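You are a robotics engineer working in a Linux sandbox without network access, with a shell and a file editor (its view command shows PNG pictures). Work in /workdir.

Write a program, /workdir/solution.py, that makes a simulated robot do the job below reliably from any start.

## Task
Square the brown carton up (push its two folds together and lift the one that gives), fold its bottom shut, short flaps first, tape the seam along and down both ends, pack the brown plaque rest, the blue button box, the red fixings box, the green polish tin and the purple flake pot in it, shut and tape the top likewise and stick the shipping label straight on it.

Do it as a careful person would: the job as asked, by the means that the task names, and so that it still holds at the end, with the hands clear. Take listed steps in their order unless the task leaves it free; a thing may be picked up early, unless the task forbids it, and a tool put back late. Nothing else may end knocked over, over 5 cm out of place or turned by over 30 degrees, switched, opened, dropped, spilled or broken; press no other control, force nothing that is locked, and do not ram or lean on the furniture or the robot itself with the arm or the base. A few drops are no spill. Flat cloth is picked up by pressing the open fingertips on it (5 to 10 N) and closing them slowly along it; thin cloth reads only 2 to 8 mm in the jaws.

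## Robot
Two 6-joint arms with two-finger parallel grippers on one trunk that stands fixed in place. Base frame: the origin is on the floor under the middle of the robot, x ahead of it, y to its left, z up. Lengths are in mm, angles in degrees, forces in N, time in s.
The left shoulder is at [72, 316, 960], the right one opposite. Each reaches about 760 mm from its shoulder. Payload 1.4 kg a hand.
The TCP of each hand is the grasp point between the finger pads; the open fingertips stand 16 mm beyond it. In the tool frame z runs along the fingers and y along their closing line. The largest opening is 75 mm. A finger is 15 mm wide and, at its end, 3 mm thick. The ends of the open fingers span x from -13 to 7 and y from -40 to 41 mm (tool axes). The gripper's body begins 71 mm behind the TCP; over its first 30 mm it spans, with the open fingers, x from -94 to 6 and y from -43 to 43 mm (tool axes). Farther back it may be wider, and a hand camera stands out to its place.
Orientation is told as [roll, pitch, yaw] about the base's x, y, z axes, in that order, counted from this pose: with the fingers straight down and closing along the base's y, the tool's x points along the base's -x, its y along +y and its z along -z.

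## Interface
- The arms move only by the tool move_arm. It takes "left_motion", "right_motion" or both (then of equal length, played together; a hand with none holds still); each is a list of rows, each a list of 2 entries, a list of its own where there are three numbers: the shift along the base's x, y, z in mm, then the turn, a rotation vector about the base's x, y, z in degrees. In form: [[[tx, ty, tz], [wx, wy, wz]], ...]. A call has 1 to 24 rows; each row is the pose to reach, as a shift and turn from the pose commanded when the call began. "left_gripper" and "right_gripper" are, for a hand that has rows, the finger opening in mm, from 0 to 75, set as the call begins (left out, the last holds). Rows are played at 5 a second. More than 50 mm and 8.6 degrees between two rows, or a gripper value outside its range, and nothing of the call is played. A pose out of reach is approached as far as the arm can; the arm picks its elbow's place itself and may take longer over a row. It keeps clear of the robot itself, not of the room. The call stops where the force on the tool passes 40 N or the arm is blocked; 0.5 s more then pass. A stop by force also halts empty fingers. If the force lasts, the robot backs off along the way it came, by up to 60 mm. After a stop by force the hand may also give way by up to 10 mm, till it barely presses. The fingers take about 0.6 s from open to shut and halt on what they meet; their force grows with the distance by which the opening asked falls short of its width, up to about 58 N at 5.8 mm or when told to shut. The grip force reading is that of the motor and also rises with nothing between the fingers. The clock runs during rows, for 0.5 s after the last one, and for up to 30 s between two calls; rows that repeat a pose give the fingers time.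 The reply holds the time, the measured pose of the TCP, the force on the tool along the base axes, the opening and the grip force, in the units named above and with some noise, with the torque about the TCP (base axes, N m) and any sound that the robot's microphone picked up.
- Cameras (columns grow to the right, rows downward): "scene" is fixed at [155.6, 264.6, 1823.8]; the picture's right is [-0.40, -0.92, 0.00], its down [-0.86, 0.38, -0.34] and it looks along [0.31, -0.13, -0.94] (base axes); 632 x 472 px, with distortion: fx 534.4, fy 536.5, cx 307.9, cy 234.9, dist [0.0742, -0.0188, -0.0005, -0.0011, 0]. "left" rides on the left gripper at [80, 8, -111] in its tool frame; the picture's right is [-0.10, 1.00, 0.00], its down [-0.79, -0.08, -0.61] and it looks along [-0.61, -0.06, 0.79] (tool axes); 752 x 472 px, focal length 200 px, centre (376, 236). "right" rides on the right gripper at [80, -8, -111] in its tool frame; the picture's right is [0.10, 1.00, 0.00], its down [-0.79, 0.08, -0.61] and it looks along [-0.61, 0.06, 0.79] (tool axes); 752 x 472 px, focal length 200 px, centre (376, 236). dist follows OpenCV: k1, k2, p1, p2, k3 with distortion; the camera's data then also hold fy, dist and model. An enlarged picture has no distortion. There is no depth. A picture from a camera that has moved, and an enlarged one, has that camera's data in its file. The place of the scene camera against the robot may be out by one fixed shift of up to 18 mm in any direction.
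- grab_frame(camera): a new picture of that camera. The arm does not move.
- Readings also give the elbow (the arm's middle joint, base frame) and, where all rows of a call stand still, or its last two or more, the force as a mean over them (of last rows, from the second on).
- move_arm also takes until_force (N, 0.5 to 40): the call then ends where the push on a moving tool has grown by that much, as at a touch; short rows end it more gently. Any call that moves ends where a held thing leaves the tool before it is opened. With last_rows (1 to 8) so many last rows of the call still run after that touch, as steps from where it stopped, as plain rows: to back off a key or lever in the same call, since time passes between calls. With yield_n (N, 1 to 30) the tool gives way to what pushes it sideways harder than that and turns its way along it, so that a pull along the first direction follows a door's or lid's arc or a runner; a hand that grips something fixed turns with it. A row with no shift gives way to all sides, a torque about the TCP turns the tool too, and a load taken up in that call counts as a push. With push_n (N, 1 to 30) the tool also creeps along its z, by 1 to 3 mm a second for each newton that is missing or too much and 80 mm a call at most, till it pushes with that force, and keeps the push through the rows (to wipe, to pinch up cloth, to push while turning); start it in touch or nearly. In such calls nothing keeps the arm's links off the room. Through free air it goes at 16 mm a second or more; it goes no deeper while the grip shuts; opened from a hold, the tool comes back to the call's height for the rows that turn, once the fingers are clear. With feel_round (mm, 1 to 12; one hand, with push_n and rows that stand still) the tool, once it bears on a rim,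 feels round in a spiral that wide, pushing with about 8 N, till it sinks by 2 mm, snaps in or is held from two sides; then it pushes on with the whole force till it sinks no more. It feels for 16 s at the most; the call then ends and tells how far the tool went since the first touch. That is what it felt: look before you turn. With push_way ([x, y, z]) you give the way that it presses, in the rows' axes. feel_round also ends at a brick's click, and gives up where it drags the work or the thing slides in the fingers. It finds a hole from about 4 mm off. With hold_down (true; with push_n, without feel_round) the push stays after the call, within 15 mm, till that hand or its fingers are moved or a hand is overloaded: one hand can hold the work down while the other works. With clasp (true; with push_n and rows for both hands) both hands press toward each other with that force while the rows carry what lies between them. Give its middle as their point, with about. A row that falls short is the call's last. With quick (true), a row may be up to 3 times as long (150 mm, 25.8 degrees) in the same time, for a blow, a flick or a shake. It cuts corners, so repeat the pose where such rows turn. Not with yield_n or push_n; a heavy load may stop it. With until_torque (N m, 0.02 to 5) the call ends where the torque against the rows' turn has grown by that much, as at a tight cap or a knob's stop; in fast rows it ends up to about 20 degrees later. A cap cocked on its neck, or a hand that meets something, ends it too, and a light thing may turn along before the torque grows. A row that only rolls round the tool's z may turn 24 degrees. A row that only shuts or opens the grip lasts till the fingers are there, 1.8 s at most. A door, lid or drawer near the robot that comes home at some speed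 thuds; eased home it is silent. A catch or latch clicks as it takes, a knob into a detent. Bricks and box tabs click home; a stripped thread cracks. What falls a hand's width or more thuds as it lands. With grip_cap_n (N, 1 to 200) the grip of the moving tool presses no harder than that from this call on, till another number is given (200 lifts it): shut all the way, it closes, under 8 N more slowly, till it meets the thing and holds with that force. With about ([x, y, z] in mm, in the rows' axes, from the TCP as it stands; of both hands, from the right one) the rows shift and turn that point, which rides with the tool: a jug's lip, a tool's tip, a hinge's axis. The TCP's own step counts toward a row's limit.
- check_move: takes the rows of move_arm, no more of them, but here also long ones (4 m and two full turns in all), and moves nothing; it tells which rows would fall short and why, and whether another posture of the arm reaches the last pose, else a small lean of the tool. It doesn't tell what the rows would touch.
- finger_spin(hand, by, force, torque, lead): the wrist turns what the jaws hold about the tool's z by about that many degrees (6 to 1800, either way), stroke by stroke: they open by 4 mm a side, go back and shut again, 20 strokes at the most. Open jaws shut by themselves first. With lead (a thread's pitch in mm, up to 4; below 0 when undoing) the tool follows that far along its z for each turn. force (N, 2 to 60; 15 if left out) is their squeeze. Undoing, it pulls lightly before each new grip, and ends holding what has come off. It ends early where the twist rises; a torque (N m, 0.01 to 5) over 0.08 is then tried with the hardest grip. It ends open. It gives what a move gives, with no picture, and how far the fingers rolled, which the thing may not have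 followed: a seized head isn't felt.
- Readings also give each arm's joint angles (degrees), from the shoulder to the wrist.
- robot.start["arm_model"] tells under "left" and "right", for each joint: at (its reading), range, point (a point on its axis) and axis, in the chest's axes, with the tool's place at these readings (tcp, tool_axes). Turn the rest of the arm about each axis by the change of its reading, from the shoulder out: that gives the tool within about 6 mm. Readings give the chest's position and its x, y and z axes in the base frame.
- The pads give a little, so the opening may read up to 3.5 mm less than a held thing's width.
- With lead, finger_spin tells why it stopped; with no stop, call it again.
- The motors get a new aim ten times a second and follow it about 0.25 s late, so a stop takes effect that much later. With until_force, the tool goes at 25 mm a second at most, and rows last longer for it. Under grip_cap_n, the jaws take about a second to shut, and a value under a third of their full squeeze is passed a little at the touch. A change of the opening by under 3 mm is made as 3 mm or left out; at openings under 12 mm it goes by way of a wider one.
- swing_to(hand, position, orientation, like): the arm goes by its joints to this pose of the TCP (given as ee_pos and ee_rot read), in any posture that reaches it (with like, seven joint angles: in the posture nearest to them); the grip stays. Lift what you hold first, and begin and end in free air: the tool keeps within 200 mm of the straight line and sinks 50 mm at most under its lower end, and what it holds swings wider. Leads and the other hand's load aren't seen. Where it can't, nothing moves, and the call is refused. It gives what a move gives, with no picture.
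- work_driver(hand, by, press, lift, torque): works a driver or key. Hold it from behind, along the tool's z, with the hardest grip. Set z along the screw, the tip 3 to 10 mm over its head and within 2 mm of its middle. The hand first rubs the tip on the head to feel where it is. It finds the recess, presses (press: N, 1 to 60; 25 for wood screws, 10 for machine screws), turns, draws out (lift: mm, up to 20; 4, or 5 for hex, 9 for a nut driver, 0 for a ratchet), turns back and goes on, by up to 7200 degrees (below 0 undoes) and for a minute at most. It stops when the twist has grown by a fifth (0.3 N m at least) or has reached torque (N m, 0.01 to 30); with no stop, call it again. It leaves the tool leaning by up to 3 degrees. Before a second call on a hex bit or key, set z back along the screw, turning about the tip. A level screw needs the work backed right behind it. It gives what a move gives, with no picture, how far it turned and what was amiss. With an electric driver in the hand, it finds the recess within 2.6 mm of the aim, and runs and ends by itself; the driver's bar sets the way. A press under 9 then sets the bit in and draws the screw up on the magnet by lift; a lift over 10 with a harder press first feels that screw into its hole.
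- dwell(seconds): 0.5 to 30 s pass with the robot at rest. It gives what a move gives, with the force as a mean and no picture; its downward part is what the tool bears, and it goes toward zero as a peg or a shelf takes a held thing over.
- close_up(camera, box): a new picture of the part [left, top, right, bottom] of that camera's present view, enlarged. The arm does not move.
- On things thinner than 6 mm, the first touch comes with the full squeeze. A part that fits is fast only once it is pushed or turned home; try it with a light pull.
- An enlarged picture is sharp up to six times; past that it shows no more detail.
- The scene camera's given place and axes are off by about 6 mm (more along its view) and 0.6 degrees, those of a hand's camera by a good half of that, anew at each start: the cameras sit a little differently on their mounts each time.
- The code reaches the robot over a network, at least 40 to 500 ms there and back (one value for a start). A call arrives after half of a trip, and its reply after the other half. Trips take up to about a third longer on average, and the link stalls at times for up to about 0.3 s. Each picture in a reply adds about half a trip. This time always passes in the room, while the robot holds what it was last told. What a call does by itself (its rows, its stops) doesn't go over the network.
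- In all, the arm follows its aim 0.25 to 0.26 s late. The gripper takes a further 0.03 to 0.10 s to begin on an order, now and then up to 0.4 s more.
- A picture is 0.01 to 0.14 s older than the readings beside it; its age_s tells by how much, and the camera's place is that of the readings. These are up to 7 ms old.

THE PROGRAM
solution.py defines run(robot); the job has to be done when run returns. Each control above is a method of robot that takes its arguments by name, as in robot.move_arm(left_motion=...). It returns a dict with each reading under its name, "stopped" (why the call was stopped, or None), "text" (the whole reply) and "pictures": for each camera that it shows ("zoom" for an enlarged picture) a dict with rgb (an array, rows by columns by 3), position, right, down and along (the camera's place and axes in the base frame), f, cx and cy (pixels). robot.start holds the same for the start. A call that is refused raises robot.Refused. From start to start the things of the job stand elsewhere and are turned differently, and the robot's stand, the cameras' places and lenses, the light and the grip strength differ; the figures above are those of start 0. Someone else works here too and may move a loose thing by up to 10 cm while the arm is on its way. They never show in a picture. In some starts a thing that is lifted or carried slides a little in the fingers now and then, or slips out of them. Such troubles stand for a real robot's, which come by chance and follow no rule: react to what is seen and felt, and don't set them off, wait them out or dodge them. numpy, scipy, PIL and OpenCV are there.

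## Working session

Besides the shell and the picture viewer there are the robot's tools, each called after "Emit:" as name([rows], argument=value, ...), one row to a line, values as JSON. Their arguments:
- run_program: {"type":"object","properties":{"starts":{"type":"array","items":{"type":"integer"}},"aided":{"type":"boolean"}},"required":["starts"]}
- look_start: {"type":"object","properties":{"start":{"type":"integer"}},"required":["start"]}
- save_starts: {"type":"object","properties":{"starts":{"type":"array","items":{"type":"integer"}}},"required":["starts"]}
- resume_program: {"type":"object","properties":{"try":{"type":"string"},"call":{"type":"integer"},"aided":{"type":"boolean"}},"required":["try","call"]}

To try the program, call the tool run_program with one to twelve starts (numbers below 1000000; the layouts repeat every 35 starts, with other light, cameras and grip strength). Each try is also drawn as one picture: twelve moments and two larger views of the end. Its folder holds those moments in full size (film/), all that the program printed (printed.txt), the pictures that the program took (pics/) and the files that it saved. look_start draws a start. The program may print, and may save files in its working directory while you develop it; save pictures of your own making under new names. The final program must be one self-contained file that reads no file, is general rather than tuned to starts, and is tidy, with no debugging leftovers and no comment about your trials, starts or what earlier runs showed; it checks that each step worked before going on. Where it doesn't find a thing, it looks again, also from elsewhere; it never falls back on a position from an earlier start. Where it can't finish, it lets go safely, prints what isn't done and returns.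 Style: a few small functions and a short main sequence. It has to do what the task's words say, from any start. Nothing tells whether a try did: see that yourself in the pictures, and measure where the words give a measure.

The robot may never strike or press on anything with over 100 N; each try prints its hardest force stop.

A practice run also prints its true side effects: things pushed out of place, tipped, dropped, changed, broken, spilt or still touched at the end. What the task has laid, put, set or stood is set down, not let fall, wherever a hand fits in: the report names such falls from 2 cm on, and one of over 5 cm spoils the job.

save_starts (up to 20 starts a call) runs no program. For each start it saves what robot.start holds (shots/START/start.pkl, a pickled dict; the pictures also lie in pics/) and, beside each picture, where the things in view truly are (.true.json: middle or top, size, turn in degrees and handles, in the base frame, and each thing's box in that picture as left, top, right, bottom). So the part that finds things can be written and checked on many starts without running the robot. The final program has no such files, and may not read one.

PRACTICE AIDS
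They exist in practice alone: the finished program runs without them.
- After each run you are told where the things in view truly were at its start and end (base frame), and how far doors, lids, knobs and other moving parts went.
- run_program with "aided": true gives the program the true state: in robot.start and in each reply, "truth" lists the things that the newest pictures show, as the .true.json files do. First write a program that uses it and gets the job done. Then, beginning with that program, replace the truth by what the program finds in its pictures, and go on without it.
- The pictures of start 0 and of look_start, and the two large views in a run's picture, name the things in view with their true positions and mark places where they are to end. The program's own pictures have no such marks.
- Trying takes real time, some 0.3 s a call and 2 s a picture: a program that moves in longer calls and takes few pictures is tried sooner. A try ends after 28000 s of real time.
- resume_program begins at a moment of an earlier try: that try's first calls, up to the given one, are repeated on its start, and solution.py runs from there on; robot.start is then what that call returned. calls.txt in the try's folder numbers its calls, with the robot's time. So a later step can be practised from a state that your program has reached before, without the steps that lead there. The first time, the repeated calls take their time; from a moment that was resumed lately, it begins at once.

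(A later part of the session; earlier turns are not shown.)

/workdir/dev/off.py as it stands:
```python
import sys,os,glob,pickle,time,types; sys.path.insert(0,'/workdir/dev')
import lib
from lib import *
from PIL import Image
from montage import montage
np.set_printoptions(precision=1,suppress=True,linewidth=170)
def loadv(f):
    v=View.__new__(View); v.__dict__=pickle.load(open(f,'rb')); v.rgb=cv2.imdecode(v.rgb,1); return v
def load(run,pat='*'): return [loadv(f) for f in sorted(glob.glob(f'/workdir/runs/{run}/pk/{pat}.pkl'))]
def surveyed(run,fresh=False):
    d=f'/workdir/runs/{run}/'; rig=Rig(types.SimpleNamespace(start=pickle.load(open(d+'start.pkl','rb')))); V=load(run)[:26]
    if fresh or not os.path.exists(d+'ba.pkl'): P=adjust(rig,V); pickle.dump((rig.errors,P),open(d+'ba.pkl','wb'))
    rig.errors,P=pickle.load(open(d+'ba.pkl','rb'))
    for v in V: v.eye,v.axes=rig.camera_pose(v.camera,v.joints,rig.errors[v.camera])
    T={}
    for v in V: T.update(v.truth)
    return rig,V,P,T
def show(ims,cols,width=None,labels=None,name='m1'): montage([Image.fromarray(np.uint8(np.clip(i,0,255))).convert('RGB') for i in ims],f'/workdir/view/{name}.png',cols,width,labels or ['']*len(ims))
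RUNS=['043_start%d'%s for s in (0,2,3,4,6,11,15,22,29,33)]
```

```bash
cd /workdir; cat dev/src/2_calib* dev/src/3_vision*
```

```text
# ---------------------------------------------------------------- self-calibration

SURVEY = [(-25, 35, 70, 65, 55, 5), (-15, -15, 135, 25, 75, -90), (15, 15, 100, 60, 75, -95),
          (35, 15, 110, 55, 130, -105), (30, -15, 135, 10, 120, -100), (35, -10, 75, 60, 105, -95),
          (5, 20, 75, 75, 70, 35), (15, 35, 70, 70, 105, 80), (5, 25, 100, 55, 40, 95), (0, 15, 130, -25, 40, 100)]
ARM_ERRORS = [2, .3, .3, 3, 3, 3] + [3] * 3 + [.3] * 3
SCENE_ERRORS = [15] * 3 + [1] * 3
FEATURE_PLANES = [(vec(800, 650, 17), -X, 1300, 620), (vec(870, 400, 310), -unit(vec(.53, 0, 1)), 900, 420)]


def features(view, corner, down, width, height):
    """SIFT features of the view as redrawn on a plane: place on it, descriptor, and ray in the camera."""
    pixels = view.pixels(corner - np.arange(width)[None, :, None] * Y + np.arange(height)[:, None, None] * down)
    grey = sample(cv2.cvtColor(view.rgb, cv2.COLOR_RGB2GRAY), pixels)
    a, b = np.gradient(pixels[::4, ::4], 4, axis=(0, 1))
    sharp = abs(a[..., 0] * b[..., 1] - a[..., 1] * b[..., 0]) > .2 * np.sqrt((a * a + b * b).sum(-1))
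    mask = cv2.erode(np.uint8(sharp & view.shows(pixels[::4, ::4])), np.ones((5, 5)))
    sift = cv2.SIFT_create(contrastThreshold=.015, edgeThreshold=8)
    found = sift.detect(grey, cv2.resize(mask, (width, height)))
    keys = {(round(k.pt[0]), round(k.pt[1])): k for k in found if 2.5 < k.size < 16}.values()
    if len(keys) < 3:
        return None
    for key in keys:
        key.angle = 0
    keys, descriptors = sift.compute(grey, list(keys))
    spots = np.array([key.pt for key in keys]) - .25
    return spots, descriptors, unit((corner - spots[:, :1] * Y + spots[:, 1:] * down - view.eye) @ view.axes)


def distances(a, b):
    return np.sqrt(np.maximum((a * a).sum(1)[:, None] + (b * b).sum(1) - 2 * a @ b.T, 0))


def matches(a, b):
    """Pairs of features that look alike and whose neighbours moved alike."""
    unlike = np.where(distances(a[0], b[0]) < 110, distances(a[1], b[1]), 1e4)
    partner, ranked = unlike.argmin(1), np.sort(unlike, axis=1)
    mutual = unlike.argmin(0)[partner] == np.arange(len(partner))
    own = np.flatnonzero(mutual & (ranked[:, 0] < np.minimum(.6 * ranked[:, 1], 200)))
    shift, apart = a[0][own] - b[0][partner[own]], distances(a[0][own], a[0][own])
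    own = own[((distances(shift, shift) < 1.5 + .08 * apart) & (apart < 90)).sum(1) >= 3]
    return np.column_stack([own, partner[own]])


def sightings(views):
    """For features seen three times or more: index of the view, index of the feature, ray."""
    seen_in, rays, pairs = [], [], [np.zeros((0, 2), int)]
    for plane in FEATURE_PLANES:
        earlier = []
        for i, view in enumerate(views):
            found = features(view, *plane)
            if found:
                pairs += [matches(found, other) + (len(rays), first) for first, other in earlier]
                earlier.append((len(rays), found))
                rays += list(found[2])
                seen_in += [i] * len(found[2])
    pairs = np.concatenate(pairs)
    if len(pairs) < 100:
        raise Failed("the cameras show too little to calibrate the arms")
    feature = connected_components(coo_matrix((np.ones(len(pairs)), pairs.T), (len(rays),) * 2), directed=False)[1]
    keep = np.bincount(feature)[feature] >= 3
    return np.array(seen_in)[keep], np.unique(feature[keep], return_inverse=True)[1], np.array(rays)[keep]


def sums(index, values):
    total = np.zeros((index.max() + 1,) + values.shape[1:])
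    np.add.at(total, index, values)
    return total


def flattening(directions):
    return np.eye(3) - directions[:, :, None] * directions[:, None, :]


def triangulate(feature, eyes, rays, weight, tolerance):
    """Points nearest to their rays, with a robust weight for each ray."""
    for _ in range(3):
        pull = flattening(rays) * weight[:, None, None]
        points = np.linalg.solve(sums(feature, pull) + 1e-9 * np.eye(3), sums(feature, pull @ eyes[..., None]))[..., 0]
        reach = np.maximum(np.linalg.norm(points[feature] - eyes, axis=1), 100)
        miss = 1000 * np.linalg.norm(unit(points[feature] - eyes) - rays, axis=1)
        weight = (1000 / reach / (1 + (miss / tolerance) ** 2)) ** 2
    return points, weight, reach, miss


def adjust(rig, views):
    """Bundle adjustment of joint offsets and camera mounts. Gives the well-seen feature points."""
    seen_in, feature, rays = sightings(views)
    spread = vec(*ARM_ERRORS * 2, *SCENE_ERRORS, *[.1] * 6 * len(views))
    columns = {"left": np.arange(12), "right": np.arange(12, 24), "scene": np.arange(24, 30)}
    state, weight = np.zeros(len(spread)), np.ones(len(rays))
    for tolerance in (40, 20, 10, 10, 5, 5, 3, 3, 3, 2, 2, 2):
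        poses, slopes = [], np.zeros((len(views), 6, len(state)))
        for i, view in enumerate(views):
            shared, own = columns[view.camera], np.arange(6) + 30 + 6 * i
            errors = state[shared]
            errors[:6] += state[own] * (view.camera in SIDE)
            poses.append(rig.camera_pose(view.camera, view.joints, errors))
            for column, nudge in zip(shared, np.eye(len(shared)) / 100):
                eye, frame = rig.camera_pose(view.camera, view.joints, errors + nudge)
                slopes[i, :, column] = 100 * np.r_[eye - poses[i][0], np.radians(turn_of(frame @ poses[i][1].T))]
            slopes[i][:, own] = slopes[i][:, shared[:6]] * (view.camera in SIDE)
        eyes, frames = (np.array(part)[seen_in] for part in zip(*poses))
        directions = (frames @ rays[..., None])[..., 0]
        points, weight, reach, miss = triangulate(feature, eyes, directions, weight, tolerance)
        towards = unit(points[feature] - eyes)
        by_point, root = flattening(towards), np.sqrt(weight)[:, None, None]
        by_pose = np.concatenate([-by_point, np.cross(np.eye(3), directions[:, None]) * reach[:, None, None]], 2)
        residual = (towards - directions) * reach[:, None]
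        system = root * np.concatenate([by_pose @ slopes[seen_in], residual[..., None]], 2)
        stiffness = sums(feature, by_point * root ** 2) + 1e-9 * np.eye(3)
        system -= root * by_point @ np.linalg.solve(stiffness, sums(feature, root * by_point @ system))[feature]
        system = system.reshape(-1, len(state) + 1)
        normal = system.T @ system
        state -= np.linalg.solve(normal[:-1, :-1] + np.diag(spread ** -2), normal[:-1, -1] + state / spread ** 2)
    if np.median(miss) > 5:
        raise Failed("the pictures do not agree with the arms' readings")
    rig.errors = {camera: state[index] for camera, index in columns.items()}
    return points[np.linalg.inv(stiffness)[:, 2, 2] < 1]


def survey(rig, roll=1):
    """Pictures of the table from many postures of both arms, the wrists rolling by this share of their range."""
    views = []
    for q in SURVEY:
        rig.swing(grip=0, rest=2, **{hand: rig.posture(hand, vec(*q[:5], roll * q[5])) for hand in SIDE})
        views += [rig.look(hand) for hand in SIDE]
    stand_back(rig)
    views += [rig.look(camera) for camera in ("left", "right", "scene")]
    return views + [rig.look("scene", np.array([(x, y + side, 0) for x in (300, 750) for side in (-200, 200)]))
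                    for y in (-380, 0, 380)]


def watching(hand, y=0):
    return Aim(vec(330, y + 270 * SIDE[hand], 370), pointing(-52 * SIDE[hand], 43))


def stand_back(rig, y=0):
    rig.swing(rest=1, **{hand: watching(hand, y) for hand in SIDE})


# ---------------------------------------------------------------- shapes: lists of (corners, colour)

def rectangle(length, width, z, x=0, y=0, colour=None):
    return vec(x, y, z) + vec((1, 1, 0), (-1, 1, 0), (-1, -1, 0), (1, -1, 0)) * (length / 2, width / 2, 0), colour


def disc(length, width, z, x=0, y=0, colour=None):
    return vec(*[(x + length / 2 * cos(a), y + width / 2 * sin(a), z) for a in range(0, 360, 15)]), colour


def line(*ends):
    return vec(*ends), None


def rim(faces, place):
    """Points along the outline of a shape's first face."""
    corners = place.outer(faces[0][0])
    return np.concatenate(np.linspace(corners, np.roll(corners, 1, 0), 200 // len(corners)))


LENGTH, WIDTH, DEPTH, FLAP, CARD, TAPE = 240, 170, 101, 85, 3.5, 48
BOARD, FLAT_HEIGHT, GUN_HEIGHT, LABEL_HEIGHT = 15, 13.5, 44, 90
OPEN, SHUT = (0, 0), (90, 90)
WHITE, DARK, RED, ORANGE = (238, 234, 230), (75, 72, 72), (215, 60, 45), (205, 120, 45)

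FLAT_CARTON = [rectangle(271, 410, 11), line((50, 35, 13), (135, 35, 13)), line((-50, 35, 13), (-135, 35, 13))]
TABLE_EDGE = [line(-550 * Y, 550 * Y)]
PACKING_BOARD, ORDER_BOARD = [rectangle(340, 280, BOARD, colour=DARK)], [rectangle(200, 320, BOARD)]
ROLL = 39, 10
GUN = [disc(108, 108, 68, *ROLL, ORANGE), disc(108, 108, 20, *ROLL), disc(74, 74, 71, *ROLL, RED),
       disc(24, 24, 69, 142, -47), rectangle(121, 21, 58, -92.5, -18, RED), rectangle(121, 21, 30, -92.5, -18)]


class Item(namedtuple("Item", "name outline length width height top side slots", defaults=((),))):
    """A thing to be packed, with the colours of its top and its sides and the widths of slots along its top."""

    @property
    def twist(self):
        return 90 * (self.outline is rectangle)

    def shape(self, floor=BOARD):
        faces = [(self.width, self.height, self.top), (self.width, 0, self.side)]
        faces += [(slot, self.height, None) for slot in self.slots]
        return [self.outline(self.length, width, floor + z, colour=colour) for width, z, colour in faces]


ITEMS = [Item("brown plaque rest", rectangle, 130, 42, 24, (125, 85, 60), (90, 55, 40), (11,)),
         Item("blue button box", rectangle, 100, 56, 28, (75, 98, 140), (45, 62, 95)),
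         Item("red fixings box", rectangle, 62, 42, 30, (240, 108, 92), (165, 45, 35)),
         Item("green polish tin", disc, 52, 52, 22, (70, 170, 105), None),
         Item("purple flake pot", disc, 43, 43, 38, WHITE, (85, 60, 115))]


def label_shape(height):
    return [rectangle(114, 76, height, colour=WHITE)]


def standing(floor, upper=OPEN, shear=90):
    """The carton, its length along y and its walls from `floor` up; `upper` holds the short and long flaps' folds."""
    short, long = (WIDTH + CARD) / 2 * vec(sin(shear), -cos(shear), 0), (LENGTH + CARD) / 2 * Y
    ring = vec(short + long, long - short, -short - long, short - long) + (floor + DEPTH) * Z
    faces = []
    for a, b, fold, drop in zip(ring, np.roll(ring, -1, 0), upper * 2, (3, 0) * 2):
        flap, hinge = FLAP * (np.cross(Z, unit(b - a)) * sin(fold) + Z * cos(fold)), -drop * Z * (fold != 0)
        cut = CARD * unit(np.cross(flap, b - a))
        faces += [(vec(a, b, b + way, a + way) + start, None)
                  for start, way in ((0, -a[2] * Z), (hinge, flap), (hinge + flap - cut / 2, cut))]
    return faces


def taped(floor):
    return standing(floor, SHUT) + [rectangle(TAPE, LENGTH + 2 * CARD, floor + DEPTH + CARD)]


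def lying(faces, middle, shear=90):
    """The standing carton, tipped toward the robot; the height `middle` comes to x = 0."""
    shift = vec(0, -WIDTH / 2 * cos(shear), WIDTH / 2 * sin(shear) + CARD)
    return [((corners - middle * Z) @ turn(90 * Y) + shift, None) for corners, _ in faces]


# ---------------------------------------------------------------- finding things

def overhead(views, height, middle=(480, 0), reach=(400, 720), size=2):
    """The median of all views, redrawn from straight above for things of this height."""
    rows, columns = (np.arange(-r, r + size, size) for r in reach)
    grid = np.stack(np.broadcast_arrays(middle[0] - rows[:, None], middle[1] - columns, height), -1)
    layers, count = [], 0
    for view in views:
        pixels = view.pixels(grid)
        shown = view.shows(pixels)[..., None]
        layers.append(np.where(shown, sample(view.rgb, pixels), 255))
        count = count + shown
    rgb = np.take_along_axis(np.sort(layers, axis=0), count[None] // 2, axis=0)[0]
    return View("overhead", dict(rgb=rgb, position=(*middle, height + 1e5), right=-Y, down=-X, along=-Z,
                                 f=1e5 / size, cx=len(columns) / 2, cy=len(rows) / 2))


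def hue(rgb):
    total = np.sum(rgb, -1, keepdims=True, dtype=np.float32) + 30
    return np.concatenate([np.float32(rgb) / total, .15 * np.log(total)], -1)


def unhidden(points, eye, faces):
    """Which points no face hides from the eye."""
    seen, rays = np.ones(len(points), bool), unit(eye - points)
    for corners, _ in faces:
        if len(corners) > 2:
            sides = unit(np.roll(corners, -1, 0) - corners)
            normal = unit(np.cross(sides[0], sides[1]))
            reach = (corners[0] - points) @ normal / (rays @ normal + 1e-9)
            inset = np.cross(sides, (points + rays * reach[:, None])[:, None] - corners) @ normal
            seen &= (reach < 2) | (inset.min(1) < 2)
    return seen


def evidence(view, faces, place, grain):
    """What the view should show of a shape near this place: points, weights, tangents or None, map to read them in."""
    eye = place.local(view.eye)
    scale = view.focal[0] / np.linalg.norm(eye - faces[0][0].mean(0))
    blur = .6 * grain * scale
    sides = {tuple(np.round(a + b, 2)): (a, b - a)
             for corners, _ in faces for a, b in zip(corners, np.roll(corners, -1, 0))}.values()
    spacing = sum(np.linalg.norm(side) for _, side in sides) / (150 if grain > 4 else 500)
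    points, tangents = np.swapaxes([(a + side * (i + .5) / n, unit(side)) for a, side in sides
                                    for n in [1 + int(np.linalg.norm(side) / spacing)] for i in range(n)], 0, 1)
    seen = unhidden(points, eye, faces)
    # Edges that coincide in the picture count once.
    spots = view.pixels(place.outer(points[seen])) / (scale * spacing)
    lengths = spacing / np.exp(-distances(spots, spots) ** 2).sum(1).clip(1)
    yield points[seen], lengths, tangents[seen], blurred(view.edges, blur) * max(1, blur / 1.5)
    for corners, colour in faces:
        if colour:
            ring = np.r_[corners, (corners + np.roll(corners, 1, 0)) / 2] if len(corners) == 4 else corners[::2]
            points = np.concatenate([ring + share * (ring.mean(0) - ring) for share in (.15, .3, .6)])
            alike = np.exp(-((hue(view.rgb) - hue(colour)) ** 2).sum(2) / .09 ** 2)
            yield points[unhidden(points, eye, faces)], 1, None, blurred(alike, blur)


# `score` tells how well edges and colours match, `support` is the length of edges found less that of edges missed.
Fit = namedtuple("Fit", "place score support")
TRACE, FAINT, CLEAR, UNMISTAKABLE = .15, .22, .38, .85


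def search(views, faces, guess, reach, twist, grain):
    """The best of the places on a grid round the guess."""
    radius = max(np.hypot(*corners[:, :2].T).max() for corners, _ in faces)
    xs, ys, yaws = (np.linspace(-r, r, 1 + 2 * int(np.ceil(r / step)))
                    for r, step in ((reach, grain), (reach, grain), (twist, np.degrees(1.3 * grain / radius))))
    shifts = np.stack(np.meshgrid(xs, ys, 0), -1).reshape(-1, 1, 3) + guess.at()
    totals, support = np.zeros((2, len(yaws), len(shifts))), np.zeros(len(yaws))
    counts = np.ones_like(totals)
    for view in views:
        for points, weights, tangents, chart in evidence(view, faces, guess, grain):
            for i, yaw in enumerate(yaws if len(points) else []):
                frame = turn((guess.yaw + yaw) * Z).T
                pixels = view.pixels(points @ frame + shifts)
                values, shown = sample(chart, pixels), view.shows(pixels) * np.float32(weights)
                if tangents is not None:
                    ahead = view.pixels((points + tangents) @ frame + guess.at())
                    u, v = unit(ahead - pixels[len(shifts) // 2] + 1e-6).T
                    values = values[..., 0] * (v * v - u * u) - values[..., 1] * 2 * u * v
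                    support[i] += ((values.clip(0, 1) * shown).max(0) - shown.max(0) / 2).sum()
                totals[int(tangents is None), i] += (values * shown).sum(1)
                counts[int(tangents is None), i] += shown.sum(1)
    edges, colours = totals / counts.max((1, 2), keepdims=True)
    scores = edges * (np.sqrt(colours) if any(colour for _, colour in faces) else 1)
    i, k = np.unravel_index(scores.argmax(), scores.shape)
    return Fit(Place(*shifts[k, 0, :2], guess.yaw + yaws[i]), scores[i, k], support[i])


def fit(views, faces, guess, reach, twist):
    """Where the shape lies, within `reach` and `twist` of the guess."""
    radius = max(np.hypot(*corners[:, :2].T).max() for corners, _ in faces)
    for grain in (7, 2.3, .7):
        best = search(views, faces, guess, reach, twist, grain)
        guess, reach = best.place, grain * max(1.3, 280 / max(radius, 60))
        twist = min(twist, np.degrees(1.7 * grain / radius))
    return best


def best_fit(views, shapes, guess, reach, twist):
    fits = {state: fit(views, faces, guess, reach, twist) for state, faces in shapes.items()}
    return max(fits.items(), key=lambda pair: pair[1].support)


def corners_of(shapes, place):
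    return place.outer(np.concatenate([corners for faces in shapes.values() for corners, _ in faces]))


def glimpse(rig, shapes, guess, cameras, reach, twist, clutter=None):
    """Given a thing's possible shapes by state: the state that new pictures show best, and its fit."""
    region = np.concatenate([corners_of(shapes, guess) + .7 * reach * way for way in (X, -X, Y, -Y)])
    views = [rig.look(camera, region) for camera in cameras]
    if clutter is not None:
        for view in views:
            view.blank(clutter)
    return best_fit(views, shapes, guess, reach, twist)


def locate(rig, name, shapes, guess, cameras=CAMERAS, reach=115, twist=15, clutter=None):
    """Looks for a thing near the guess, then more widely and from elsewhere. Gives its state and place."""
    for shift in (ZERO, vec(-30, 0, 50), vec(70, 0, 20)):
        if shift.any():
            rig.move(**{hand: rig.shifted(hand, shift) for hand in SIDE if hand in cameras}, rest=1)
            reach, twist = reach + 60, max(twist, min(2.5 * twist, 90))
        state, (place, score, _) = glimpse(rig, shapes, guess, cameras, reach, twist, clutter)
        if score > CLEAR:
            return state, place
    raise Failed(f"the {name} is not to be seen")


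def home_in(rig, hand, opening, name, shape_at, viewpoint, place, **options):
    """Looks at a thing from the viewpoint that goes with its place, till two looks agree."""
    for _ in range(5):
        rig.move(**{hand: [viewpoint(place)]}, grip=opening, rest=2)
        guess, place = place, locate(rig, name, {"at rest": shape_at(place)}, place, [hand], **options)[1]
        if place.near(guess, 9, 6):
            return place
    raise Stopped(f"the looks at the {name} do not agree")


def still_there(rig, hand, shape, place):
    """A last look, just before the fingers go round a thing."""
    found = glimpse(rig, {"at rest": shape}, place, [hand], 25, 4)[1]
    return found.score > TRACE and abs((found.place.at() - place.at()) @ rig.aim[hand].axes[:, 1]) < 12
```

```bash
cd /workdir; cat dev/src/4_steps*
```

```text
# ---------------------------------------------------------------- the bench

AHEAD, ON_THE_LEFT, ON_THE_RIGHT = Place(450, 0, 0), Place(480, 400, 0), Place(470, -380, 0)


class Bench:
    """Where the things of the job were last seen, and where the carton is worked on."""

    def __init__(self, rig, views):
        def find(name, faces, region, reach, twist):
            for view in views:
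                view.eye, view.axes = rig.camera_pose(view.camera, view.joints, rig.errors[view.camera])
            place, score, _ = fit([overhead(views, faces[0][0][0, 2])], faces, region, reach, twist)
            if score < FAINT:
                raise Failed(f"the {name} is not to be seen")
            return place

        points = adjust(rig, views)
        self.carton = find("carton", FLAT_CARTON, AHEAD, 200, 40)
        x, y, z = self.carton.local(points).T
        rig.table = rig.table + (np.median(z[(abs(x) < 130) & (abs(y) < 200)]) - FLAT_HEIGHT) * Z
        self.board = find("packing board", PACKING_BOARD, ON_THE_RIGHT, 200, 20)
        self.gun = find("tape gun", GUN, self.board, 200, 40)
        self.label = find("label", label_shape(LABEL_HEIGHT), self.board, 150, 15)
        self.items = {item: find(item.name, item.shape(), ON_THE_LEFT, 320, item.twist) for item in ITEMS}
        among_items = Place(*np.mean(list(self.items.values()), 0)[:2], self.items[ITEMS[0]].yaw)
        self.order = find("order board", ORDER_BOARD, among_items, 40, 5)
        x, y, z = points.T
        free_to = np.percentile(np.r_[x[(x > 540) & (abs(y + 30) < 110) & (z > 40)], 900], 5)
        self.plan(find("table's edge", TABLE_EDGE, AHEAD.moved(-150), 140, 6).x, free_to)

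    def plan(self, table_edge, free_to):
        """Picks the carton's places, between the table's edge and whatever stands at the back."""
        edge = max(self.board.at(-170, 140)[1], self.board.at(170, 140)[1], self.gun.at(*ROLL)[1] + 52)
        goods = np.concatenate([rim(item.shape(), place) for item, place in self.items.items()])
        self.obstacles = np.r_[goods, rim(ORDER_BOARD, self.order), rim(PACKING_BOARD, self.board), rim(GUN, self.gun),
                               rim(TABLE_EDGE, Place(free_to - 15, 0, 0))]
        self.spot = Place(max(table_edge + 100, 415), max(edge + 220, min(goods[:, 1].min() - 240, 0)), 0)
        self.taping = Place(max(np.clip(free_to - 190, 425, 445), table_edge + 70), max(edge + 120, -45), -81)
        self.packing = self.spot._replace(x=min(self.spot.x, self.taping.x - 10))
        self.turning = self.spot._replace(y=max(self.spot.y, edge + 258))
        self.flat = max((Place(x, y, 0) for x in np.arange(max(table_edge + 60, 290), 530, 10)
                         for y in edge + np.arange(200, 270, 3)), key=self.ease_of_opening)

    def ease_of_opening(self, flat):
        """Room for the flat carton and for a finger beside each fold, less a little for lying off the spot."""
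        x, y, z = flat.local(self.obstacles).T
        carton = np.maximum(abs(x) - 130, abs(y) - 200)
        fingers = np.max([abs(y) - np.where(y > 0, 214 + z, 220 + .3 * z), -12 - x, x - 8 - z], axis=0)
        return min(carton.min(), fingers.min(), 14) - abs(vec(*flat) - self.spot) @ (.08, .02, .5)


def take_stock(rig):
    """Calibrates the arms and finds the things, if need be with more pictures from elsewhere."""
    views = survey(rig)
    with suppress(Failed):
        return Bench(rig, views)
    return Bench(rig, views + survey(rig, .6))


def see_carton(rig, bench, shapes, guess=None):
    """Finds the carton anew and tells which of the shapes it has."""
    stand_back(rig, bench.spot.y)
    state, bench.carton = locate(rig, "carton", shapes, guess or bench.carton)
    return state


# ---------------------------------------------------------------- squaring up

def finger(hand, lean, yaw=0):
    """Fingers that lean in from the hand's own side."""
    return pointing(yaw, 0, -SIDE[hand] * lean)


def drag_flat(rig, start, goal):
    """Sets two fingertips on the flat carton and drags it, aiming beyond the goal as the soft arms lag."""
    def press(hand, place, height, force=0):
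        return place.aim((0, 130 * SIDE[hand], height), pointing(-place.yaw, 4), -force * Z).shifted(-at_touch[hand])

    at_touch = dict.fromkeys(SIDE, ZERO)
    rig.both(press, [(start, 130), (start, 25)], grip=0)
    rig.both(press, [(start, 5)], step=8, rest=1)
    at_touch = {hand: rig.lag(hand) for hand in SIDE}
    beyond = Place(*(goal.at() + 16 * unit(goal.at() - start.at()))[:2], goal.yaw)
    rig.both(press, [(start, 5, 3), (beyond, 5, 3), (beyond, 5, 3), (goal, 12)], step=10)
    rig.both(press, [(goal, 130)])


def left_fold(base, shear, force=0):
    """The left finger as a stop beside the left fold, with the walls opened by `shear`."""
    y, z = np.interp(shear, (45, 75, 110), (122, 117, 135)), np.interp(shear, (45, 75), (1, 30))
    return base.aim((0, y, z), finger("left", np.interp(shear, (70, 110), (28, 50))), -force * Y)


def prise(rig, base):
    """Pushes the two folds together and lifts the right one as it gives. `base` is the wall on the table."""
    def at_fold(hand, shear, force=0, away=0, up=0):
        along, out = vec(0, -cos(shear), sin(shear)), vec(0, -sin(shear), -cos(shear))
        fold, share = WIDTH * along - LENGTH / 2 * Y, np.interp(shear, (30, 90), (0, 1))
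        point = fold + (1 - share) * vec(0, -5, -6) + share * (6 * out - 16 * along + 3 * Z)
        aim = base.aim(point, finger("right", np.interp(shear, (20, 90), (0, 15))), force * unit(122 * Y - fold))
        aim = aim if hand == "right" else left_fold(base, min(shear, 52), force)
        return aim.shifted(vec(0, SIDE[hand] * away, felt_table[hand] + up))

    felt_table = dict.fromkeys(SIDE, 0)
    rig.both(at_fold, [(2, 0, 11, 120), (2, 0, 11, 30)], grip=0)
    rig.both(at_fold, [(2, 0, 11, -8)], step=8, rest=1)
    felt_table = {hand: min(rig.where(hand)[2] - 1, 5) for hand in SIDE}
    touch, squeeze = [(2, 0, 11), *np.linspace((2, 0), (3.5, 10), 5)], [*np.linspace((4, 13), (6, 24), 5), (8, 25)]
    for stages, least_span in ((touch, 393), (squeeze, 380)):
        rig.both(at_fold, stages, step=12)
        if rig.span() < least_span:
            raise Stopped("a finger has missed its fold")
    rig.both(at_fold, [(12, 22), (20, 14), (30, 9), (45, 6), (60, 5), (75, 4)], step=20)
    rig.both(at_fold, [(60,), (45,), (30,), (20,), (15, 0, 15, 10), (15, 0, 15, 110)])


def overbend(rig, base, shear, goal, seconds):
    """Takes the raised fold between the fingers and bends the walls past square, so that they spring back to it."""
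    def top_fold(place, angle, push=0, press=0, away=0):
        y = np.interp(angle, (60, 90, 110), (42, 31, 24)) - LENGTH / 2 - WIDTH * cos(angle)
        axes = finger("right", np.interp(angle, (110, 150), (30, 0)))
        return place.aim((0, y - away, WIDTH * sin(angle) + 7 + away), axes, push * Y - press * Z, TIP + 20 * Y)

    stop, start = left_fold(base, shear), top_fold(base, shear)
    rig.grip("right", 40)
    rig.move([stop.shifted(vec(0, y, z)) for y, z in ((40, 150), (12, 10), (0, 0))],
             [start.shifted(vec(0, -y, z)) for y, z in ((70, 70), (22, 25), (18, 0), (0, 0))])
    stages = [(base, angle) for angle in (45, 60, 75) if angle > shear] + [(goal, angle) for angle in (90, 100, 110)]
    rig.move([left_fold(place, angle, 3) for place, angle in stages],
             [top_fold(place, angle, 3, np.interp(angle, (90, 110), (3, 10))) for place, angle in stages], step=25)
    rig.move(rig.shifted("left", vec(0, 40, 20), vec(0, 90, 60), vec(0, 170, 130)), [top_fold(goal, 115, 0, 8)])
    rig.move(right=[top_fold(goal, 125, 0, 4), top_fold(goal, 135, 0, 4)], step=8)
    rig.wait(seconds)
    release = (120, 0), (110, 0), (100, 0), (90, 8), (80, 15), (75, 50)
    rig.move(right=[top_fold(goal, angle, away=away) for angle, away in release], step=20)


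SHEARS = {shear: lying(standing(FLAP, shear=shear), FLAP + DEPTH / 2, shear) for shear in range(10, 110, 8)}
SHEARS[2] = [(corners - WIDTH / 2 * Y, None) for corners, _ in FLAT_CARTON]


def square_up(rig, bench):
    """Drags, prises or overbends the carton, as its looks call for, till it stands square."""
    guess, most = bench.carton.moved(y=WIDTH / 2), 2
    for attempt in range(10):
        shear = see_carton(rig, bench, {shear: faces for shear, faces in SHEARS.items() if shear <= most}, guess)
        guess, flat = bench.carton, bench.carton.moved(y=-WIDTH / 2)
        if shear > 80:
            return
        with rig.backing_off():
            if shear > 10:
                guess, most = bench.spot._replace(x=np.clip(bench.spot.x, flat.x - 40, flat.x + 40)), 110
                overbend(rig, bench.carton, shear, guess, 5 if shear < 50 else 12)
            elif bench.ease_of_opening(flat) > bench.ease_of_opening(bench.flat) - 3 - 3 * attempt:
                most = 42
                prise(rig, bench.carton)
            else:
                guess = bench.flat.moved(y=WIDTH / 2)
                drag_flat(rig, flat, bench.flat)
    raise Failed("the carton does not stay square")


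# ---------------------------------------------------------------- moving the carton

BOTTOM_UP, UPRIGHT = FLAP, 2


def tip_forward(rig, start, hold, goal, set_down):
    """Clasps the short walls at `hold` (x, z), gives the carton a quarter turn and stands it on the goal."""
    def clasp(hand, place, point, pitch, force=8, away=0, spread=60):
        s = SIDE[hand]
        return place.aim((point[0], s * (LENGTH / 2 + CARD + away), point[1]), pointing(90 * s, -spread, s * pitch),
                         -s * force * Y, TIP_EDGE)

    # A low hold leaves the last degrees to the table, so that the hands stay above what lies beside the carton.
    short = np.interp(set_down[1], (100, 130), (18, 0))
    touch = set_down + (hold[1] * (cos(short) - 1) - set_down[1] * sin(short), hold[1] * sin(short))
    last, spread = 22 - short, 60 - short / 2
    rig.grip("left", 52)
    rig.grip("right", 0)
    rig.both(clasp, [(start, (hold[0], 205), -50, 0, 60, 40), (start, hold + (0, 8), -68, 0, 20, 40)])
    rig.both(clasp, [(start, hold, -68, 0), (start, hold, -68)], step=15, rest=2)
    rig.both(clasp, [(start, hold + (0, 40), -68), (goal, (0, 205), -53), (goal, (touch[0], 205), -23),
                     (goal, touch + (0, 30), last)], step=25)
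    rig.both(clasp, [(goal, touch, last), (goal, set_down, last, 5, 0, spread)], step=10, rest=2)
    rig.both(clasp, [(goal, set_down, last, 0, 0, spread), (goal, set_down + (0, 10), last, 0, 10, 35)], step=15)
    rig.both(clasp, [(goal, set_down + (0, 80), 10, 0, 55, 45)])


def slide(rig, floor, half, way):
    """Pinches two opposite walls, `half` from the middle, and leads the carton along the way."""
    def pinch(hand, place, force=0, away=0, up=0):
        s = SIDE[hand]
        aim = place.aim((0, s * (half + CARD + away), max(92, floor + 35) + up), DOWN, -s * force * Y)
        return aim._replace(axes=finger(hand, 55 - up / 4, .8 * place.yaw + 10 * s))

    rig.both(pinch, [(way[0], 0, 50, 60), (way[0], 0, 20)], grip=0)
    rig.both(pinch, [(way[0],)] + [(place, 5) for place in way] + [(way[-1],)], step=18)
    rig.both(pinch, [(way[-1], 0, 20), (way[-1], 0, 50, 60)])


def bring(rig, bench, floor, faces, goal):
    """Slides and turns the standing carton to the goal, an eighth of a turn at a time."""
    for _ in range(7):
        start = bench.carton
        if start.near(goal, 12, 3.5):
            return
        error = goal.yaw - start.yaw
        first = wrap(start.yaw + 8 * np.sign(error), 90) - 8 * np.sign(error)
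        last = np.clip(first + error, -45, 45)
        pivot = bench.packing if abs(error) > 10 else start
        end = goal if last == first + error else pivot
        way = [Place(*p) for p in np.linspace((start.x, pivot.y, first), (*pivot[:2], last), 5)]
        breadth = LENGTH if abs(wrap(start.yaw - first, 180)) < 45 else WIDTH
        with rig.backing_off():
            slide(rig, floor, breadth / 2, [start._replace(yaw=first), *way, end._replace(yaw=last)])
        see_carton(rig, bench, {0: faces}, end._replace(yaw=start.yaw + last - first))
    raise Failed("the carton cannot be slid into place")


def turn_over(rig, bench, before, after, hold, set_down):
    for _ in range(3):
        with rig.backing_off():
            tip_forward(rig, bench.carton, vec(*hold), bench.turning, vec(*set_down))
        if see_carton(rig, bench, {False: before, True: after}, bench.turning):
            return
    raise Failed("the carton cannot be turned over")


def stand_bottom_up(rig, bench):
    turn_over(rig, bench, SHEARS[90], standing(BOTTOM_UP), (0, 138), (50, 136))


def stand_upright(rig, bench):
    on_its_side = lying(standing(UPRIGHT), UPRIGHT + DEPTH / 2)
    bring(rig, bench, BOTTOM_UP, taped(BOTTOM_UP), bench.turning)
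    turn_over(rig, bench, taped(BOTTOM_UP), on_its_side, (-15, 143), (8, 103))
    turn_over(rig, bench, on_its_side, standing(UPRIGHT), (-40, 138), (50, 95))


# ---------------------------------------------------------------- flaps and tape

def at_flap(hand, place, hinge, axes, angle, force, away, radius=57):
    """On the outside of the hand's own flap, folded by this angle; `hinge` is the crease's half span and height."""
    inward = -SIDE[hand] * Y
    along, out = inward * sin(angle) + Z * cos(angle), Z * sin(angle) - inward * cos(angle)
    point = hinge[1] * Z - hinge[0] * inward + radius * along + (CARD + away) * out
    return place._replace(yaw=wrap(place.yaw, 90)).aim(point, axes, -force * out, TIP_EDGE)


def fold_short_flaps(rig, bench, floor):
    """Bends both short flaps far in, so that they spring back to about level."""
    def flap(hand, angle, force=0, away=0):
        axes = pointing(-90 * SIDE[hand], np.interp(angle, (0, 90, 135, 160), (60, 45, 30, 10)))
        return at_flap(hand, bench.carton, (LENGTH / 2, floor + DEPTH), axes, angle, force, away)

    for _ in range(3):
        with rig.backing_off():
            rig.both(flap, [(-20, 0, 50), (-20, 0, 10)], grip=0)
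            rig.both(flap, [(0,), (22, 2), (45, 3), (68, 3), (90, 3), (110, 3), (130, 3), (150, 3)], step=20)
            rig.wait(22)
            rig.both(flap, [(110,), (85,), (70, 0, 30), (30, 0, 70)])
        if see_carton(rig, bench, {angle: standing(floor, (angle, 0)) for angle in (0, 50, 72, 79, 82, 85, 88)}) > 75:
            return
    raise Failed("the short flaps do not stay folded")


def holding(seam, top, y=-8, up=0, force=11, against=0):
    """The left finger, laid across the shut flaps."""
    return seam.aim((-10, y, top + 2 + up), finger("left", 58, 5), vec(against, 0, -force))


def fold_long_flaps(rig, bench, floor):
    """Shuts both long flaps and leaves the left finger on the seam."""
    def flap(hand, angle, force=0, away=0):
        axes = finger(hand, 58, 12 * SIDE[hand])
        return at_flap(hand, bench.carton, (WIDTH / 2, floor + DEPTH + 2), axes, angle, force, away)

    seam, top = bench.carton.moved(yaw=90), floor + DEPTH + 4
    rig.both(flap, [(0, 0, 60), (0, 0, 15)], grip=0)
    rig.both(flap, [(0,), (22, 3)], step=20)
    for force in range(9, 26, 4):
        rig.both(flap, [(28, force)], rest=6)
        if rig.span() < 113:
            break
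    else:
        raise Stopped("the long flaps jam on the short ones")
    rig.both(flap, [(50, 4), (68, 3), (90, 6)], step=20)
    rig.wait(8)
    rig.move([holding(seam, top, 25, 8, 0), holding(seam, top, -8, 8, 0), holding(seam, top)], step=12)
    rig.move(right=rig.shifted("right", vec(0, -15, 30), vec(0, -80, 70)) + [watching("right", seam.y)], rest=1)


GUN_GRIP, GUN_HAND = vec(-55, -18, 0), pointing(0, 14)
GUN_MIDDLE, ROLLER = (vec((35, -5, 0), (142, -47, 0)) - GUN_GRIP) @ GUN_HAND


def gun_level(bench, place):
    return 0 if bench.board.covers(place.moved(*ROLL), 340, 280) else -BOARD


def at_gun(bench, place, up=0):
    return place.aim(GUN_GRIP + (gun_level(bench, place) + GUN_HEIGHT + up) * Z, GUN_HAND, at=ZERO)


def handle_edges(rig):
    """The edges in that part of the right hand's picture where the gripped handle is."""
    return rig.look("right").edges[12:138, 312:488]


def approach_gun(rig, bench, place):
    """Brings the open hand over the gun's handle, on its board or on the table, and gives the gun's place."""
    def shape_at(place):
        return [(corners + gun_level(bench, place) * Z, colour) for corners, colour in GUN]

    for _ in range(3):
        place = home_in(rig, "right", 55, "tape gun", shape_at, lambda seen: at_gun(bench, seen, 170), place, twist=30)
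        rig.move(right=[at_gun(bench, place, 65)], rest=1)
        if still_there(rig, "right", shape_at(place), place):
            break
    return place


def grip_gun(rig, bench, place):
    rig.move(right=[at_gun(bench, place)], step=20, rest=1)
    if not rig.take("right", Load(at_gun(bench, bench.gun), 22, 3.2, GUN_MIDDLE)):
        raise Stopped("the fingers have missed the tape gun")


def lift_gun(rig):
    rig.move(right=rig.shifted("right", 10 * Z, 200 * Z), step=30, rest=2)


def at_roller(place, x, z, slope, force=ZERO):
    """The gun upright over the place's x axis, its roller at (x, z) and its nose down by `slope`."""
    return place.aim((x, 0, z), turn(90 * X) @ turn(-slope * Z) @ GUN_HAND, force, ROLLER)


def beside(seam, top):
    return at_roller(seam.moved(0, -170, -20), 110, top + 45, 48)


def take_gun(rig, bench, ready):
    """Brings the gun to the ready pose. If it swivels in the fingers, it is laid down and taken anew."""
    def sits_firmly():
        return cv2.matchTemplate(handle_edges(rig), seated, cv2.TM_CCORR).max() > .38 * (seated ** 2).sum()

    place = bench.gun = approach_gun(rig, bench, bench.gun)
    for _ in range(5):
        grip_gun(rig, bench, place)
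        seated = handle_edges(rig)[3:-3, 3:-3]
        lift_gun(rig)
        if sits_firmly():
            rig.swing(right=ready)
            if sits_firmly():
                return
        rig.put_back("right")
        place = approach_gun(rig, bench, bench.gun)
    raise Failed("the tape gun does not sit firmly in the fingers")


def lay_gun_down(rig, bench):
    """Lays the gun in its place. If it has slipped out, it is looked for and picked up first."""
    for _ in range(5):
        with rig.backing_off():
            if "right" in rig.load and not rig.holds("right"):
                rig.swing(grip=55, rest=2, left=watching("left"), right=bench.gun.aim((-110, 0, 370), pointing(0, 25)))
                place = locate(rig, "tape gun", {"at rest": GUN}, bench.gun, ["scene", "right"], 220, 90)[1]
                grip_gun(rig, bench, approach_gun(rig, bench, place))
                lift_gun(rig)
            rig.put_back("right")
            return
    raise Failed("the tape gun cannot be laid back")


def run_tape(rig, seam, top):
    """Rolls a strip up the far wall, along the seam and down the near wall. Tells whether it sounded whole."""
    def roller(x, z, *more):
        droop = np.interp(x, (-140, 100), (top / 22, 0))
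        return at_roller(seam.moved(y=-droop), x, top + z, *more)

    def roll(held_at, stages, step):
        rig.move([holding(seam, top, held_at, against=-stage[3][0] if stage[3:] else 0) for stage in stages],
                 [roller(*stage) for stage in stages], step=step)
        if np.linalg.norm(rig.lag("right")) > 35:
            raise Stopped("the tape gun has caught on the carton")

    wall, edge = LENGTH / 2 + 15, LENGTH / 2 - 8
    rig.move(right=[roller(wall + 20, 40, 60)])
    roll(-8, [(wall + 17, -58, 82)], 15)
    rig.listen()
    roll(-8, [(wall, -58, 82, -7 * X)] * 3 + [(wall, 0, 77, -7 * X)], 5)
    began = rig.listen().endswith("rip")
    roll(-8, [(wall + 3, 0, 75), (wall + 3, 24, 62), (102, 24, 55), (96, 12, 55, -7 * Z), (50, 12, 52, -8 * Z)], 9)
    rig.move([holding(seam, top, y, 25, 0) for y in (-3, 50)] + [holding(seam, top, 50)], step=15)
    hop = (-edge, 18, 45), (-wall - 5, 18, 40), (-wall - 5, -14, 36)
    roll(50, [(40, 12, 52, -9 * Z), (-edge, 12, 45, -9 * Z), *hop], 10)
    roll(50, [(-wall, -14, 36, 9 * X), (-wall, -30, 36, 9 * X)], 5)
    whole = began and "snap" not in rig.listen()
    roll(50, [(-wall, -60, 35, 9 * X), (-wall, -60, 49, 8 * X), (-wall, -60, 60, 8 * X)], 5)
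    roll(50, [(-wall - 22, -60, 60), (-wall - 22, 30, 55)], 15)
    rig.move(right=[roller(-80, 45, 50), beside(seam, top)])
    rig.move(rig.shifted("left", vec(0, 10, 40), vec(0, 100, 80)))
    return whole


def is_taped(rig, seam, top):
    """Whether tape, warmer in colour than the card, lies on both sides of the whole seam and down the near wall."""
    middles = [seam.at(x, 0, top) for x in range(-110, 111, 10)]
    middles += [seam.at(-LENGTH / 2 - CARD, 0, top - z) for z in (14, 24, 34)]
    points = np.array(middles)[:, None] + np.r_[-12:-3, 4:13, -60:-51, 52:61][:, None] * seam.axes[:, 1]
    view = rig.look("right", points.reshape(-1, 3))
    rgb = sample(view.rgb, view.pixels(points)) + 1.0
    warmth = np.log(rgb[..., 0] / rgb[..., 2]).reshape(len(points), 4, -1).mean(2)
    return (warmth[:, :2].min(1) - warmth[:, 2:].mean(1)).min() > .06


def shut_and_tape(rig, bench, floor):
    """Shuts the upper end, short flaps first, and tapes it till a whole strip is heard and seen."""
    fold_short_flaps(rig, bench, floor)
    held = {angle: standing(floor, (90 if angle else 86, angle)) for angle in (0, 50, 90)}
    free = {**held, 78: standing(floor, (90, 78)), 90: taped(floor)}
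    fold, top = 0, floor + DEPTH + 4
    for _ in range(6):
        bring(rig, bench, floor, free[fold], bench.taping)
        whole = False
        with rig.backing_off():
            fold_long_flaps(rig, bench, floor)
            shapes = held if fold < 78 else {90: free[90]}
            fold, bench.carton = locate(rig, "carton", shapes, bench.carton, ["scene", "right"])
            if fold != 90:
                raise Stopped("a long flap has sprung up")
            seam = bench.carton.moved(yaw=90)
            take_gun(rig, bench, beside(seam, top))
            whole = run_tape(rig, seam, top)
        lay_gun_down(rig, bench)
        fold = see_carton(rig, bench, {90: free[90]} if whole else free)
        if whole and is_taped(rig, bench.carton.moved(yaw=90), top):
            return
    raise Failed("no whole strip of tape stays on the seam")


def shut_bottom(rig, bench):
    bring(rig, bench, BOTTOM_UP, standing(BOTTOM_UP), bench.spot)
    shut_and_tape(rig, bench, BOTTOM_UP)


def shut_top(rig, bench):
    bring(rig, bench, UPRIGHT, SPREAD[-40], bench.packing)
    shut_and_tape(rig, bench, UPRIGHT)
```

```bash
cd /workdir; cat dev/harness.py; cat dev/pb.py; cat dev/mk.py; cat S L; ls; ls tries | tail -15
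```

```text
import sys,os,pickle,time,traceback,copy
np.set_printoptions(precision=1,suppress=True,linewidth=170)
sys.stdout=open('log.txt','w',buffering=1)
H=dict(n=0,truth={},fresh={},t0=time.time(),seen={})
_call=Rig.call; _look=Rig.look; _best=best_fit; _glimpse=glimpse
def call(s,c,**k):
    H['n']+=1; r=_call(s,c,**k); H['t']=s.reply.get('time',0)
    notes=[l[:170] for l in r.get('text','').split('\n') if not l.startswith(('left_','right_','time','chest')) and 'joints allow' not in l and 'stops so far' not in l] if c not in('grab_frame','close_up') else []
    if notes: print('  NOTE',H['n'],notes)
    if c in('move_arm','dwell'): print('    .',H['n'],'t%.0f'%H['t'],[f.name+':%d'%f.lineno for f in traceback.extract_stack() if f.name not in('call','play','move','both','swing','grip','wait','roll','take')][-1],*['%s %s e%s F%s w%.0f'%(h[0],s.where(h,s.aim[h].at).round().astype(int),(s.where(h,s.aim[h].at)-s.aim[h].point).round().astype(int),np.round(s.reply[h+'_wrist_force']).astype(int),s.width(h)) for h in SIDE if h+'_motion' in k])
    if r.get('truth') and c in('grab_frame','close_up'): H['fresh']={x['name'].replace('brown carton ','').replace('brown carton','carton'):x for x in r['truth']}; H['truth'].update(H['fresh']); H['seen'].update(H['fresh'])
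    if c=='move_arm' and H.get('film'): snap(s)
    if c=='move_arm' and H.get('gun') and 'right' in s.load: print('  GUN',s.look('right').n)
    return r
def cart(T):
    out=''
    for a,b in (('left wall','right wall'),('carton','back wall')):
        if a in T and b in T: out=' true %s'%((vec(*T[a]['centre'])+T[b]['centre'])/2).astype(int)
    if 'carton' in T: out+=' yaw %d tilt %d'%(T['carton']['yaw'],T['carton']['tilt'])
    return out+' '+' '.join('%s%d'%(''.join(w[0] for w in n.split()[:2]),x['now']) for n,x in sorted(T.items()) if 'now' in x and n not in('left wall','back wall') and (abs(x['now'])>=1 or 'wall' in n))
def snap(rig,cam=None,at=None,r=None):
    f=H.get('film') or (0,(430,0,80),260,'scene',()); c=vec(*(at if at is not None else f[1])); r=r or f[2]
    v=rig.look(cam or f[3],c+r*vec(X,-X,Y,-Y)*(.75,1,0)); T=v.truth
    print('   snap',v.n,cart(T),*['| %s %s y%d t%d'%(n[:10],vec(*x['centre']).astype(int),x.get('yaw',0),x.get('tilt',0)) for n,x in T.items() if any(w in n for w in f[4]) and 'centre' in x]); return v
def film(n,at=(430,0,80),r=260,cam='scene',names=()):
    global MOST_ROWS
    MOST_ROWS=n or 24; H['film']=n and (n,at,r,cam,names)
def look(s,cam,points=None):
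    v=_look(s,cam,points); v.n=H['n']; v.truth=H['fresh']; os.makedirs('pk',exist_ok=True)
    d=dict(v.__dict__); d['rgb']=cv2.imencode('.png',d['rgb'])[1]; pickle.dump(d,open('pk/%03d_%s.pkl'%(H['n'],cam),'wb')); return v
def glimpse(rig,*a,**k):
    L=sys._getframe(1).f_locals; H['name']=H.get('force') or L.get('name','label'); H['seen']={}; return _glimpse(rig,*a,**k)
def best_fit(views,shapes,guess,reach,twist):
    t=time.process_time(); R=_best(views,shapes,guess,reach,twist); r=(R[0],*R[1]); T=H['seen']; out=''
    pickle.dump(([v.n for v in views],shapes,tuple(guess),reach,twist,r[0],tuple(r[1]),r[2],H['name']),open('pk/%03d.fit'%H['n'],'wb'))
    if H['name']=='carton' and T: out=cart(T)
    else: out=''.join(' true %s yaw %s tilt %s'%(x.get('centre'),x.get('yaw'),x.get('tilt')) for n,x in T.items() if H['name'] in n and 'feeder' not in n)
    print('SEE',H['n'],'t%.0f'%H['t'],H['name'],r[0],vec(*r[1]),'off',vec(*r[1])-guess,'s%.2f cpu%.0f'%(r[2],time.process_time()-t)+out); return R
Rig.call=call; Rig.look=look
def keep(rig,bench,label):
    H['rb']=rig,bench
    d={k:v for k,v in rig.__dict__.items() if k not in('robot','reply','wide')}; d['aim']={h:tuple(a) for h,a in rig.aim.items()}; d['wide']={c:v.__dict__ for c,v in rig.wide.items()}
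    d['load']={h:(tuple(l[0]),)+tuple(l[1:]) for h,l in rig.load.items()}; d['obstacles']=getattr(bench,'obstacles',None); b={k:tuple(v) for k,v in bench.__dict__.items() if isinstance(v,Place)}
    pickle.dump((d,b,[tuple(p) for p in bench.items.values()],{k:v for k,v in rig.reply.items() if k!='pictures'}),open('state_%d.pkl'%H['n'],'wb')); print('==',H['n'],'t%.0f'%H['t'],'real %.0f'%(time.time()-H['t0']),label)
def resumed(robot,run,n):
    d,b,items,reply=pickle.load(open(f'/workdir/runs/{run}/state_{n}.pkl','rb')); rig=Rig.__new__(Rig); rig.__dict__=d; rig.robot=robot; rig.reply=reply; H['n']=n; H['t']=reply['time']
    rig.aim={h:Aim(*a) for h,a in d['aim'].items()}; rig.load={h:Load(Aim(*l[0]),*l[1:]) for h,l in d['load'].items() if len(l)==4}
    for c,x in list(d['wide'].items()): rig.wide[c]=View.__new__(View); rig.wide[c].__dict__=x
    bench=Bench.__new__(Bench); bench.__dict__={k:Place(*v) for k,v in b.items()}; bench.items={i:Place(*p) for i,p in zip(ITEMS,items)}; bench.obstacles=d.pop('obstacles',None); bench.__dict__.setdefault('packing',bench.spot); H['rb']=rig,bench; return rig,bench
def kept(f):
    def g(rig,bench,*a,**k): keep(rig,bench,f.__name__); return f(rig,bench,*a,**k)
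    return g
for _n in 'turn_over bring fold_short_flaps fold_long_flaps take_gun lay_gun_down take_item'.split(): globals()[_n]=kept(globals()[_n])
STEPS=[(a,kept(f)) for a,f in STEPS]
def rest_of(rig,bench,first,last=99):
    for _,f in STEPS[first:last]: f(rig,bench)
_let_go=let_go
def let_go(rig):
    print('EXC failed',['%s:%d'%(f.name,f.lineno) for f in traceback.extract_tb(sys.exc_info()[2])][-7:])
    if 'rb' in H: keep(*H['rb'],'failed')
    _let_go(rig)
main=run
def run(robot):
    try: main(robot)
    except BaseException as e: print('EXC',repr(e)[:300],['%s:%d'%(f.name,f.lineno) for f in traceback.extract_tb(e.__traceback__)][-7:])
    if 'rb' in H: keep(*H['rb'],'end')

_ho=handle_edges; _it=is_taped; _st=still_there
def handle_edges(rig):
    m=_ho(rig); t=sys._getframe(1).f_locals.get('seated') if sys._getframe(1).f_code.co_name=='sits_firmly' else None
    print('  HANDLE',H['n'],'seat' if t is None else '%.2f'%(cv2.matchTemplate(m,t,cv2.TM_CCORR).max()/(t*t).sum()),H['fresh'].get('red tape gun',{}).get('tilt')); return m
def still_there(rig,hand,*a):
    L=sys._getframe(1).f_locals; H['force']=L['item'].name if 'item' in L else 'tape gun'; r=_st(rig,hand,*a); del H['force']; print('  STILL',H['n'],r); return r
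def is_taped(*a): r=_it(*a); print('  TAPED',H['n'],r); return r
def midway(robot,run,state,n):
    rig,bench=resumed(robot,run,state); rig.reply=robot.start; H['n']=n; rig.take_over(); return rig,bench
_si=shows_inside
def shows_inside(rig,bench,item):
    H['force']=item.name; r=_si(rig,bench,item); del H['force']; print('  INSIDE',H['n'],r); return bench.carton.covers(bench.items[item],WIDTH,LENGTH)
"""items inside carton benchmark"""
from off import *
import re
from multiprocessing import Pool
def shade(sh,k): return [(c,col and tuple(k*np.array(col))) for c,col in sh]
def one(d):
    t=open(d+'/log.txt').read(); run=d.split('/')[-1]; R=[]; done=[]; ims=[]
    cart=None
    for m in re.finditer(r'SEE (\d+) t\d+ (carton|.*? packed)',t):
        n=int(m[1]); F=pickle.load(open(f'{d}/pk/{n:03d}.fit','rb'))
        if m[2]=='carton': cart=Place(*F[6]); continue
        it=[i for i in ITEMS if i.name in m[2]][0]; done.append(it); V=load(run,'%03d_*'%n); ims.append(V[0].rgb)
        for i in ITEMS:
            if i is it or i not in done:
                g=Place(*F[2]) if i is it else cart.moved(*BERTHS[i][:2])
                R.append((ITEMS.index(i),i is it,*[fit(V,shade(i.shape(2*CARD),k),g,40,i.twist).score for k in (1,.7,.55)]))
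    return R,ims
O=Pool(2).map(one,sorted(glob.glob('/workdir/runs/%s_*'%sys.argv[1])))
R=np.array(sum((o[0] for o in O),[])); np.set_printoptions(precision=2)
for k,i in enumerate(ITEMS):
    a=R[(R[:,0]==k)&(R[:,1]==1),2:]; b=R[(R[:,0]==k)&(R[:,1]==0),2:]; print(i.name,'present min',a.min(0),'med',np.median(a,0),'absent med',np.median(b,0),'max',b.max(0))
show(O[0][1]+O[4][1],5,300)
"""mk.py [harness file]: build solution.py (plus dev/lib.py for offline use)"""
import glob,sys
src=''.join(open(f).read() for f in sorted(glob.glob('/workdir/dev/src/*.py'))).rstrip()+'\n'
open('/workdir/dev/lib.py','w').write(src)
if len(sys.argv)>1: src+='\n\n'+open('/workdir/dev/harness.py').read()+'\n'+(sys.stdin.read() if sys.argv[1]=='-' else '')
open('/workdir/solution.py','w').write(src)
#!/bin/bash
# summary of last batch
cd /workdir; ./L 'EXC|stopped in|reach|thud|== .*end' | grep -v '^Backing' | sed 's/ (the readings are from after the stop)//; s/; the commanded pose is now the measured one//g; s/the force on the tool passed its limit at//g; s/'"'"'g:[0-9]*'"'"', //g' | cut -c1-230
#!/bin/bash
# ./L [grep pattern]: logs of the last run
n=$(ls /workdir/runs | tail -1 | cut -c1-3)
for d in $(ls -dv /workdir/runs/${n}_*); do echo "## $(basename $d)"; grep -E "${1:-.}" $d/log.txt; done; date +%T
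G
L
R
S
T
dev
pics
runs
shots
solution.py
start0
viewls: cannot access 'tries': No such file or directory
```

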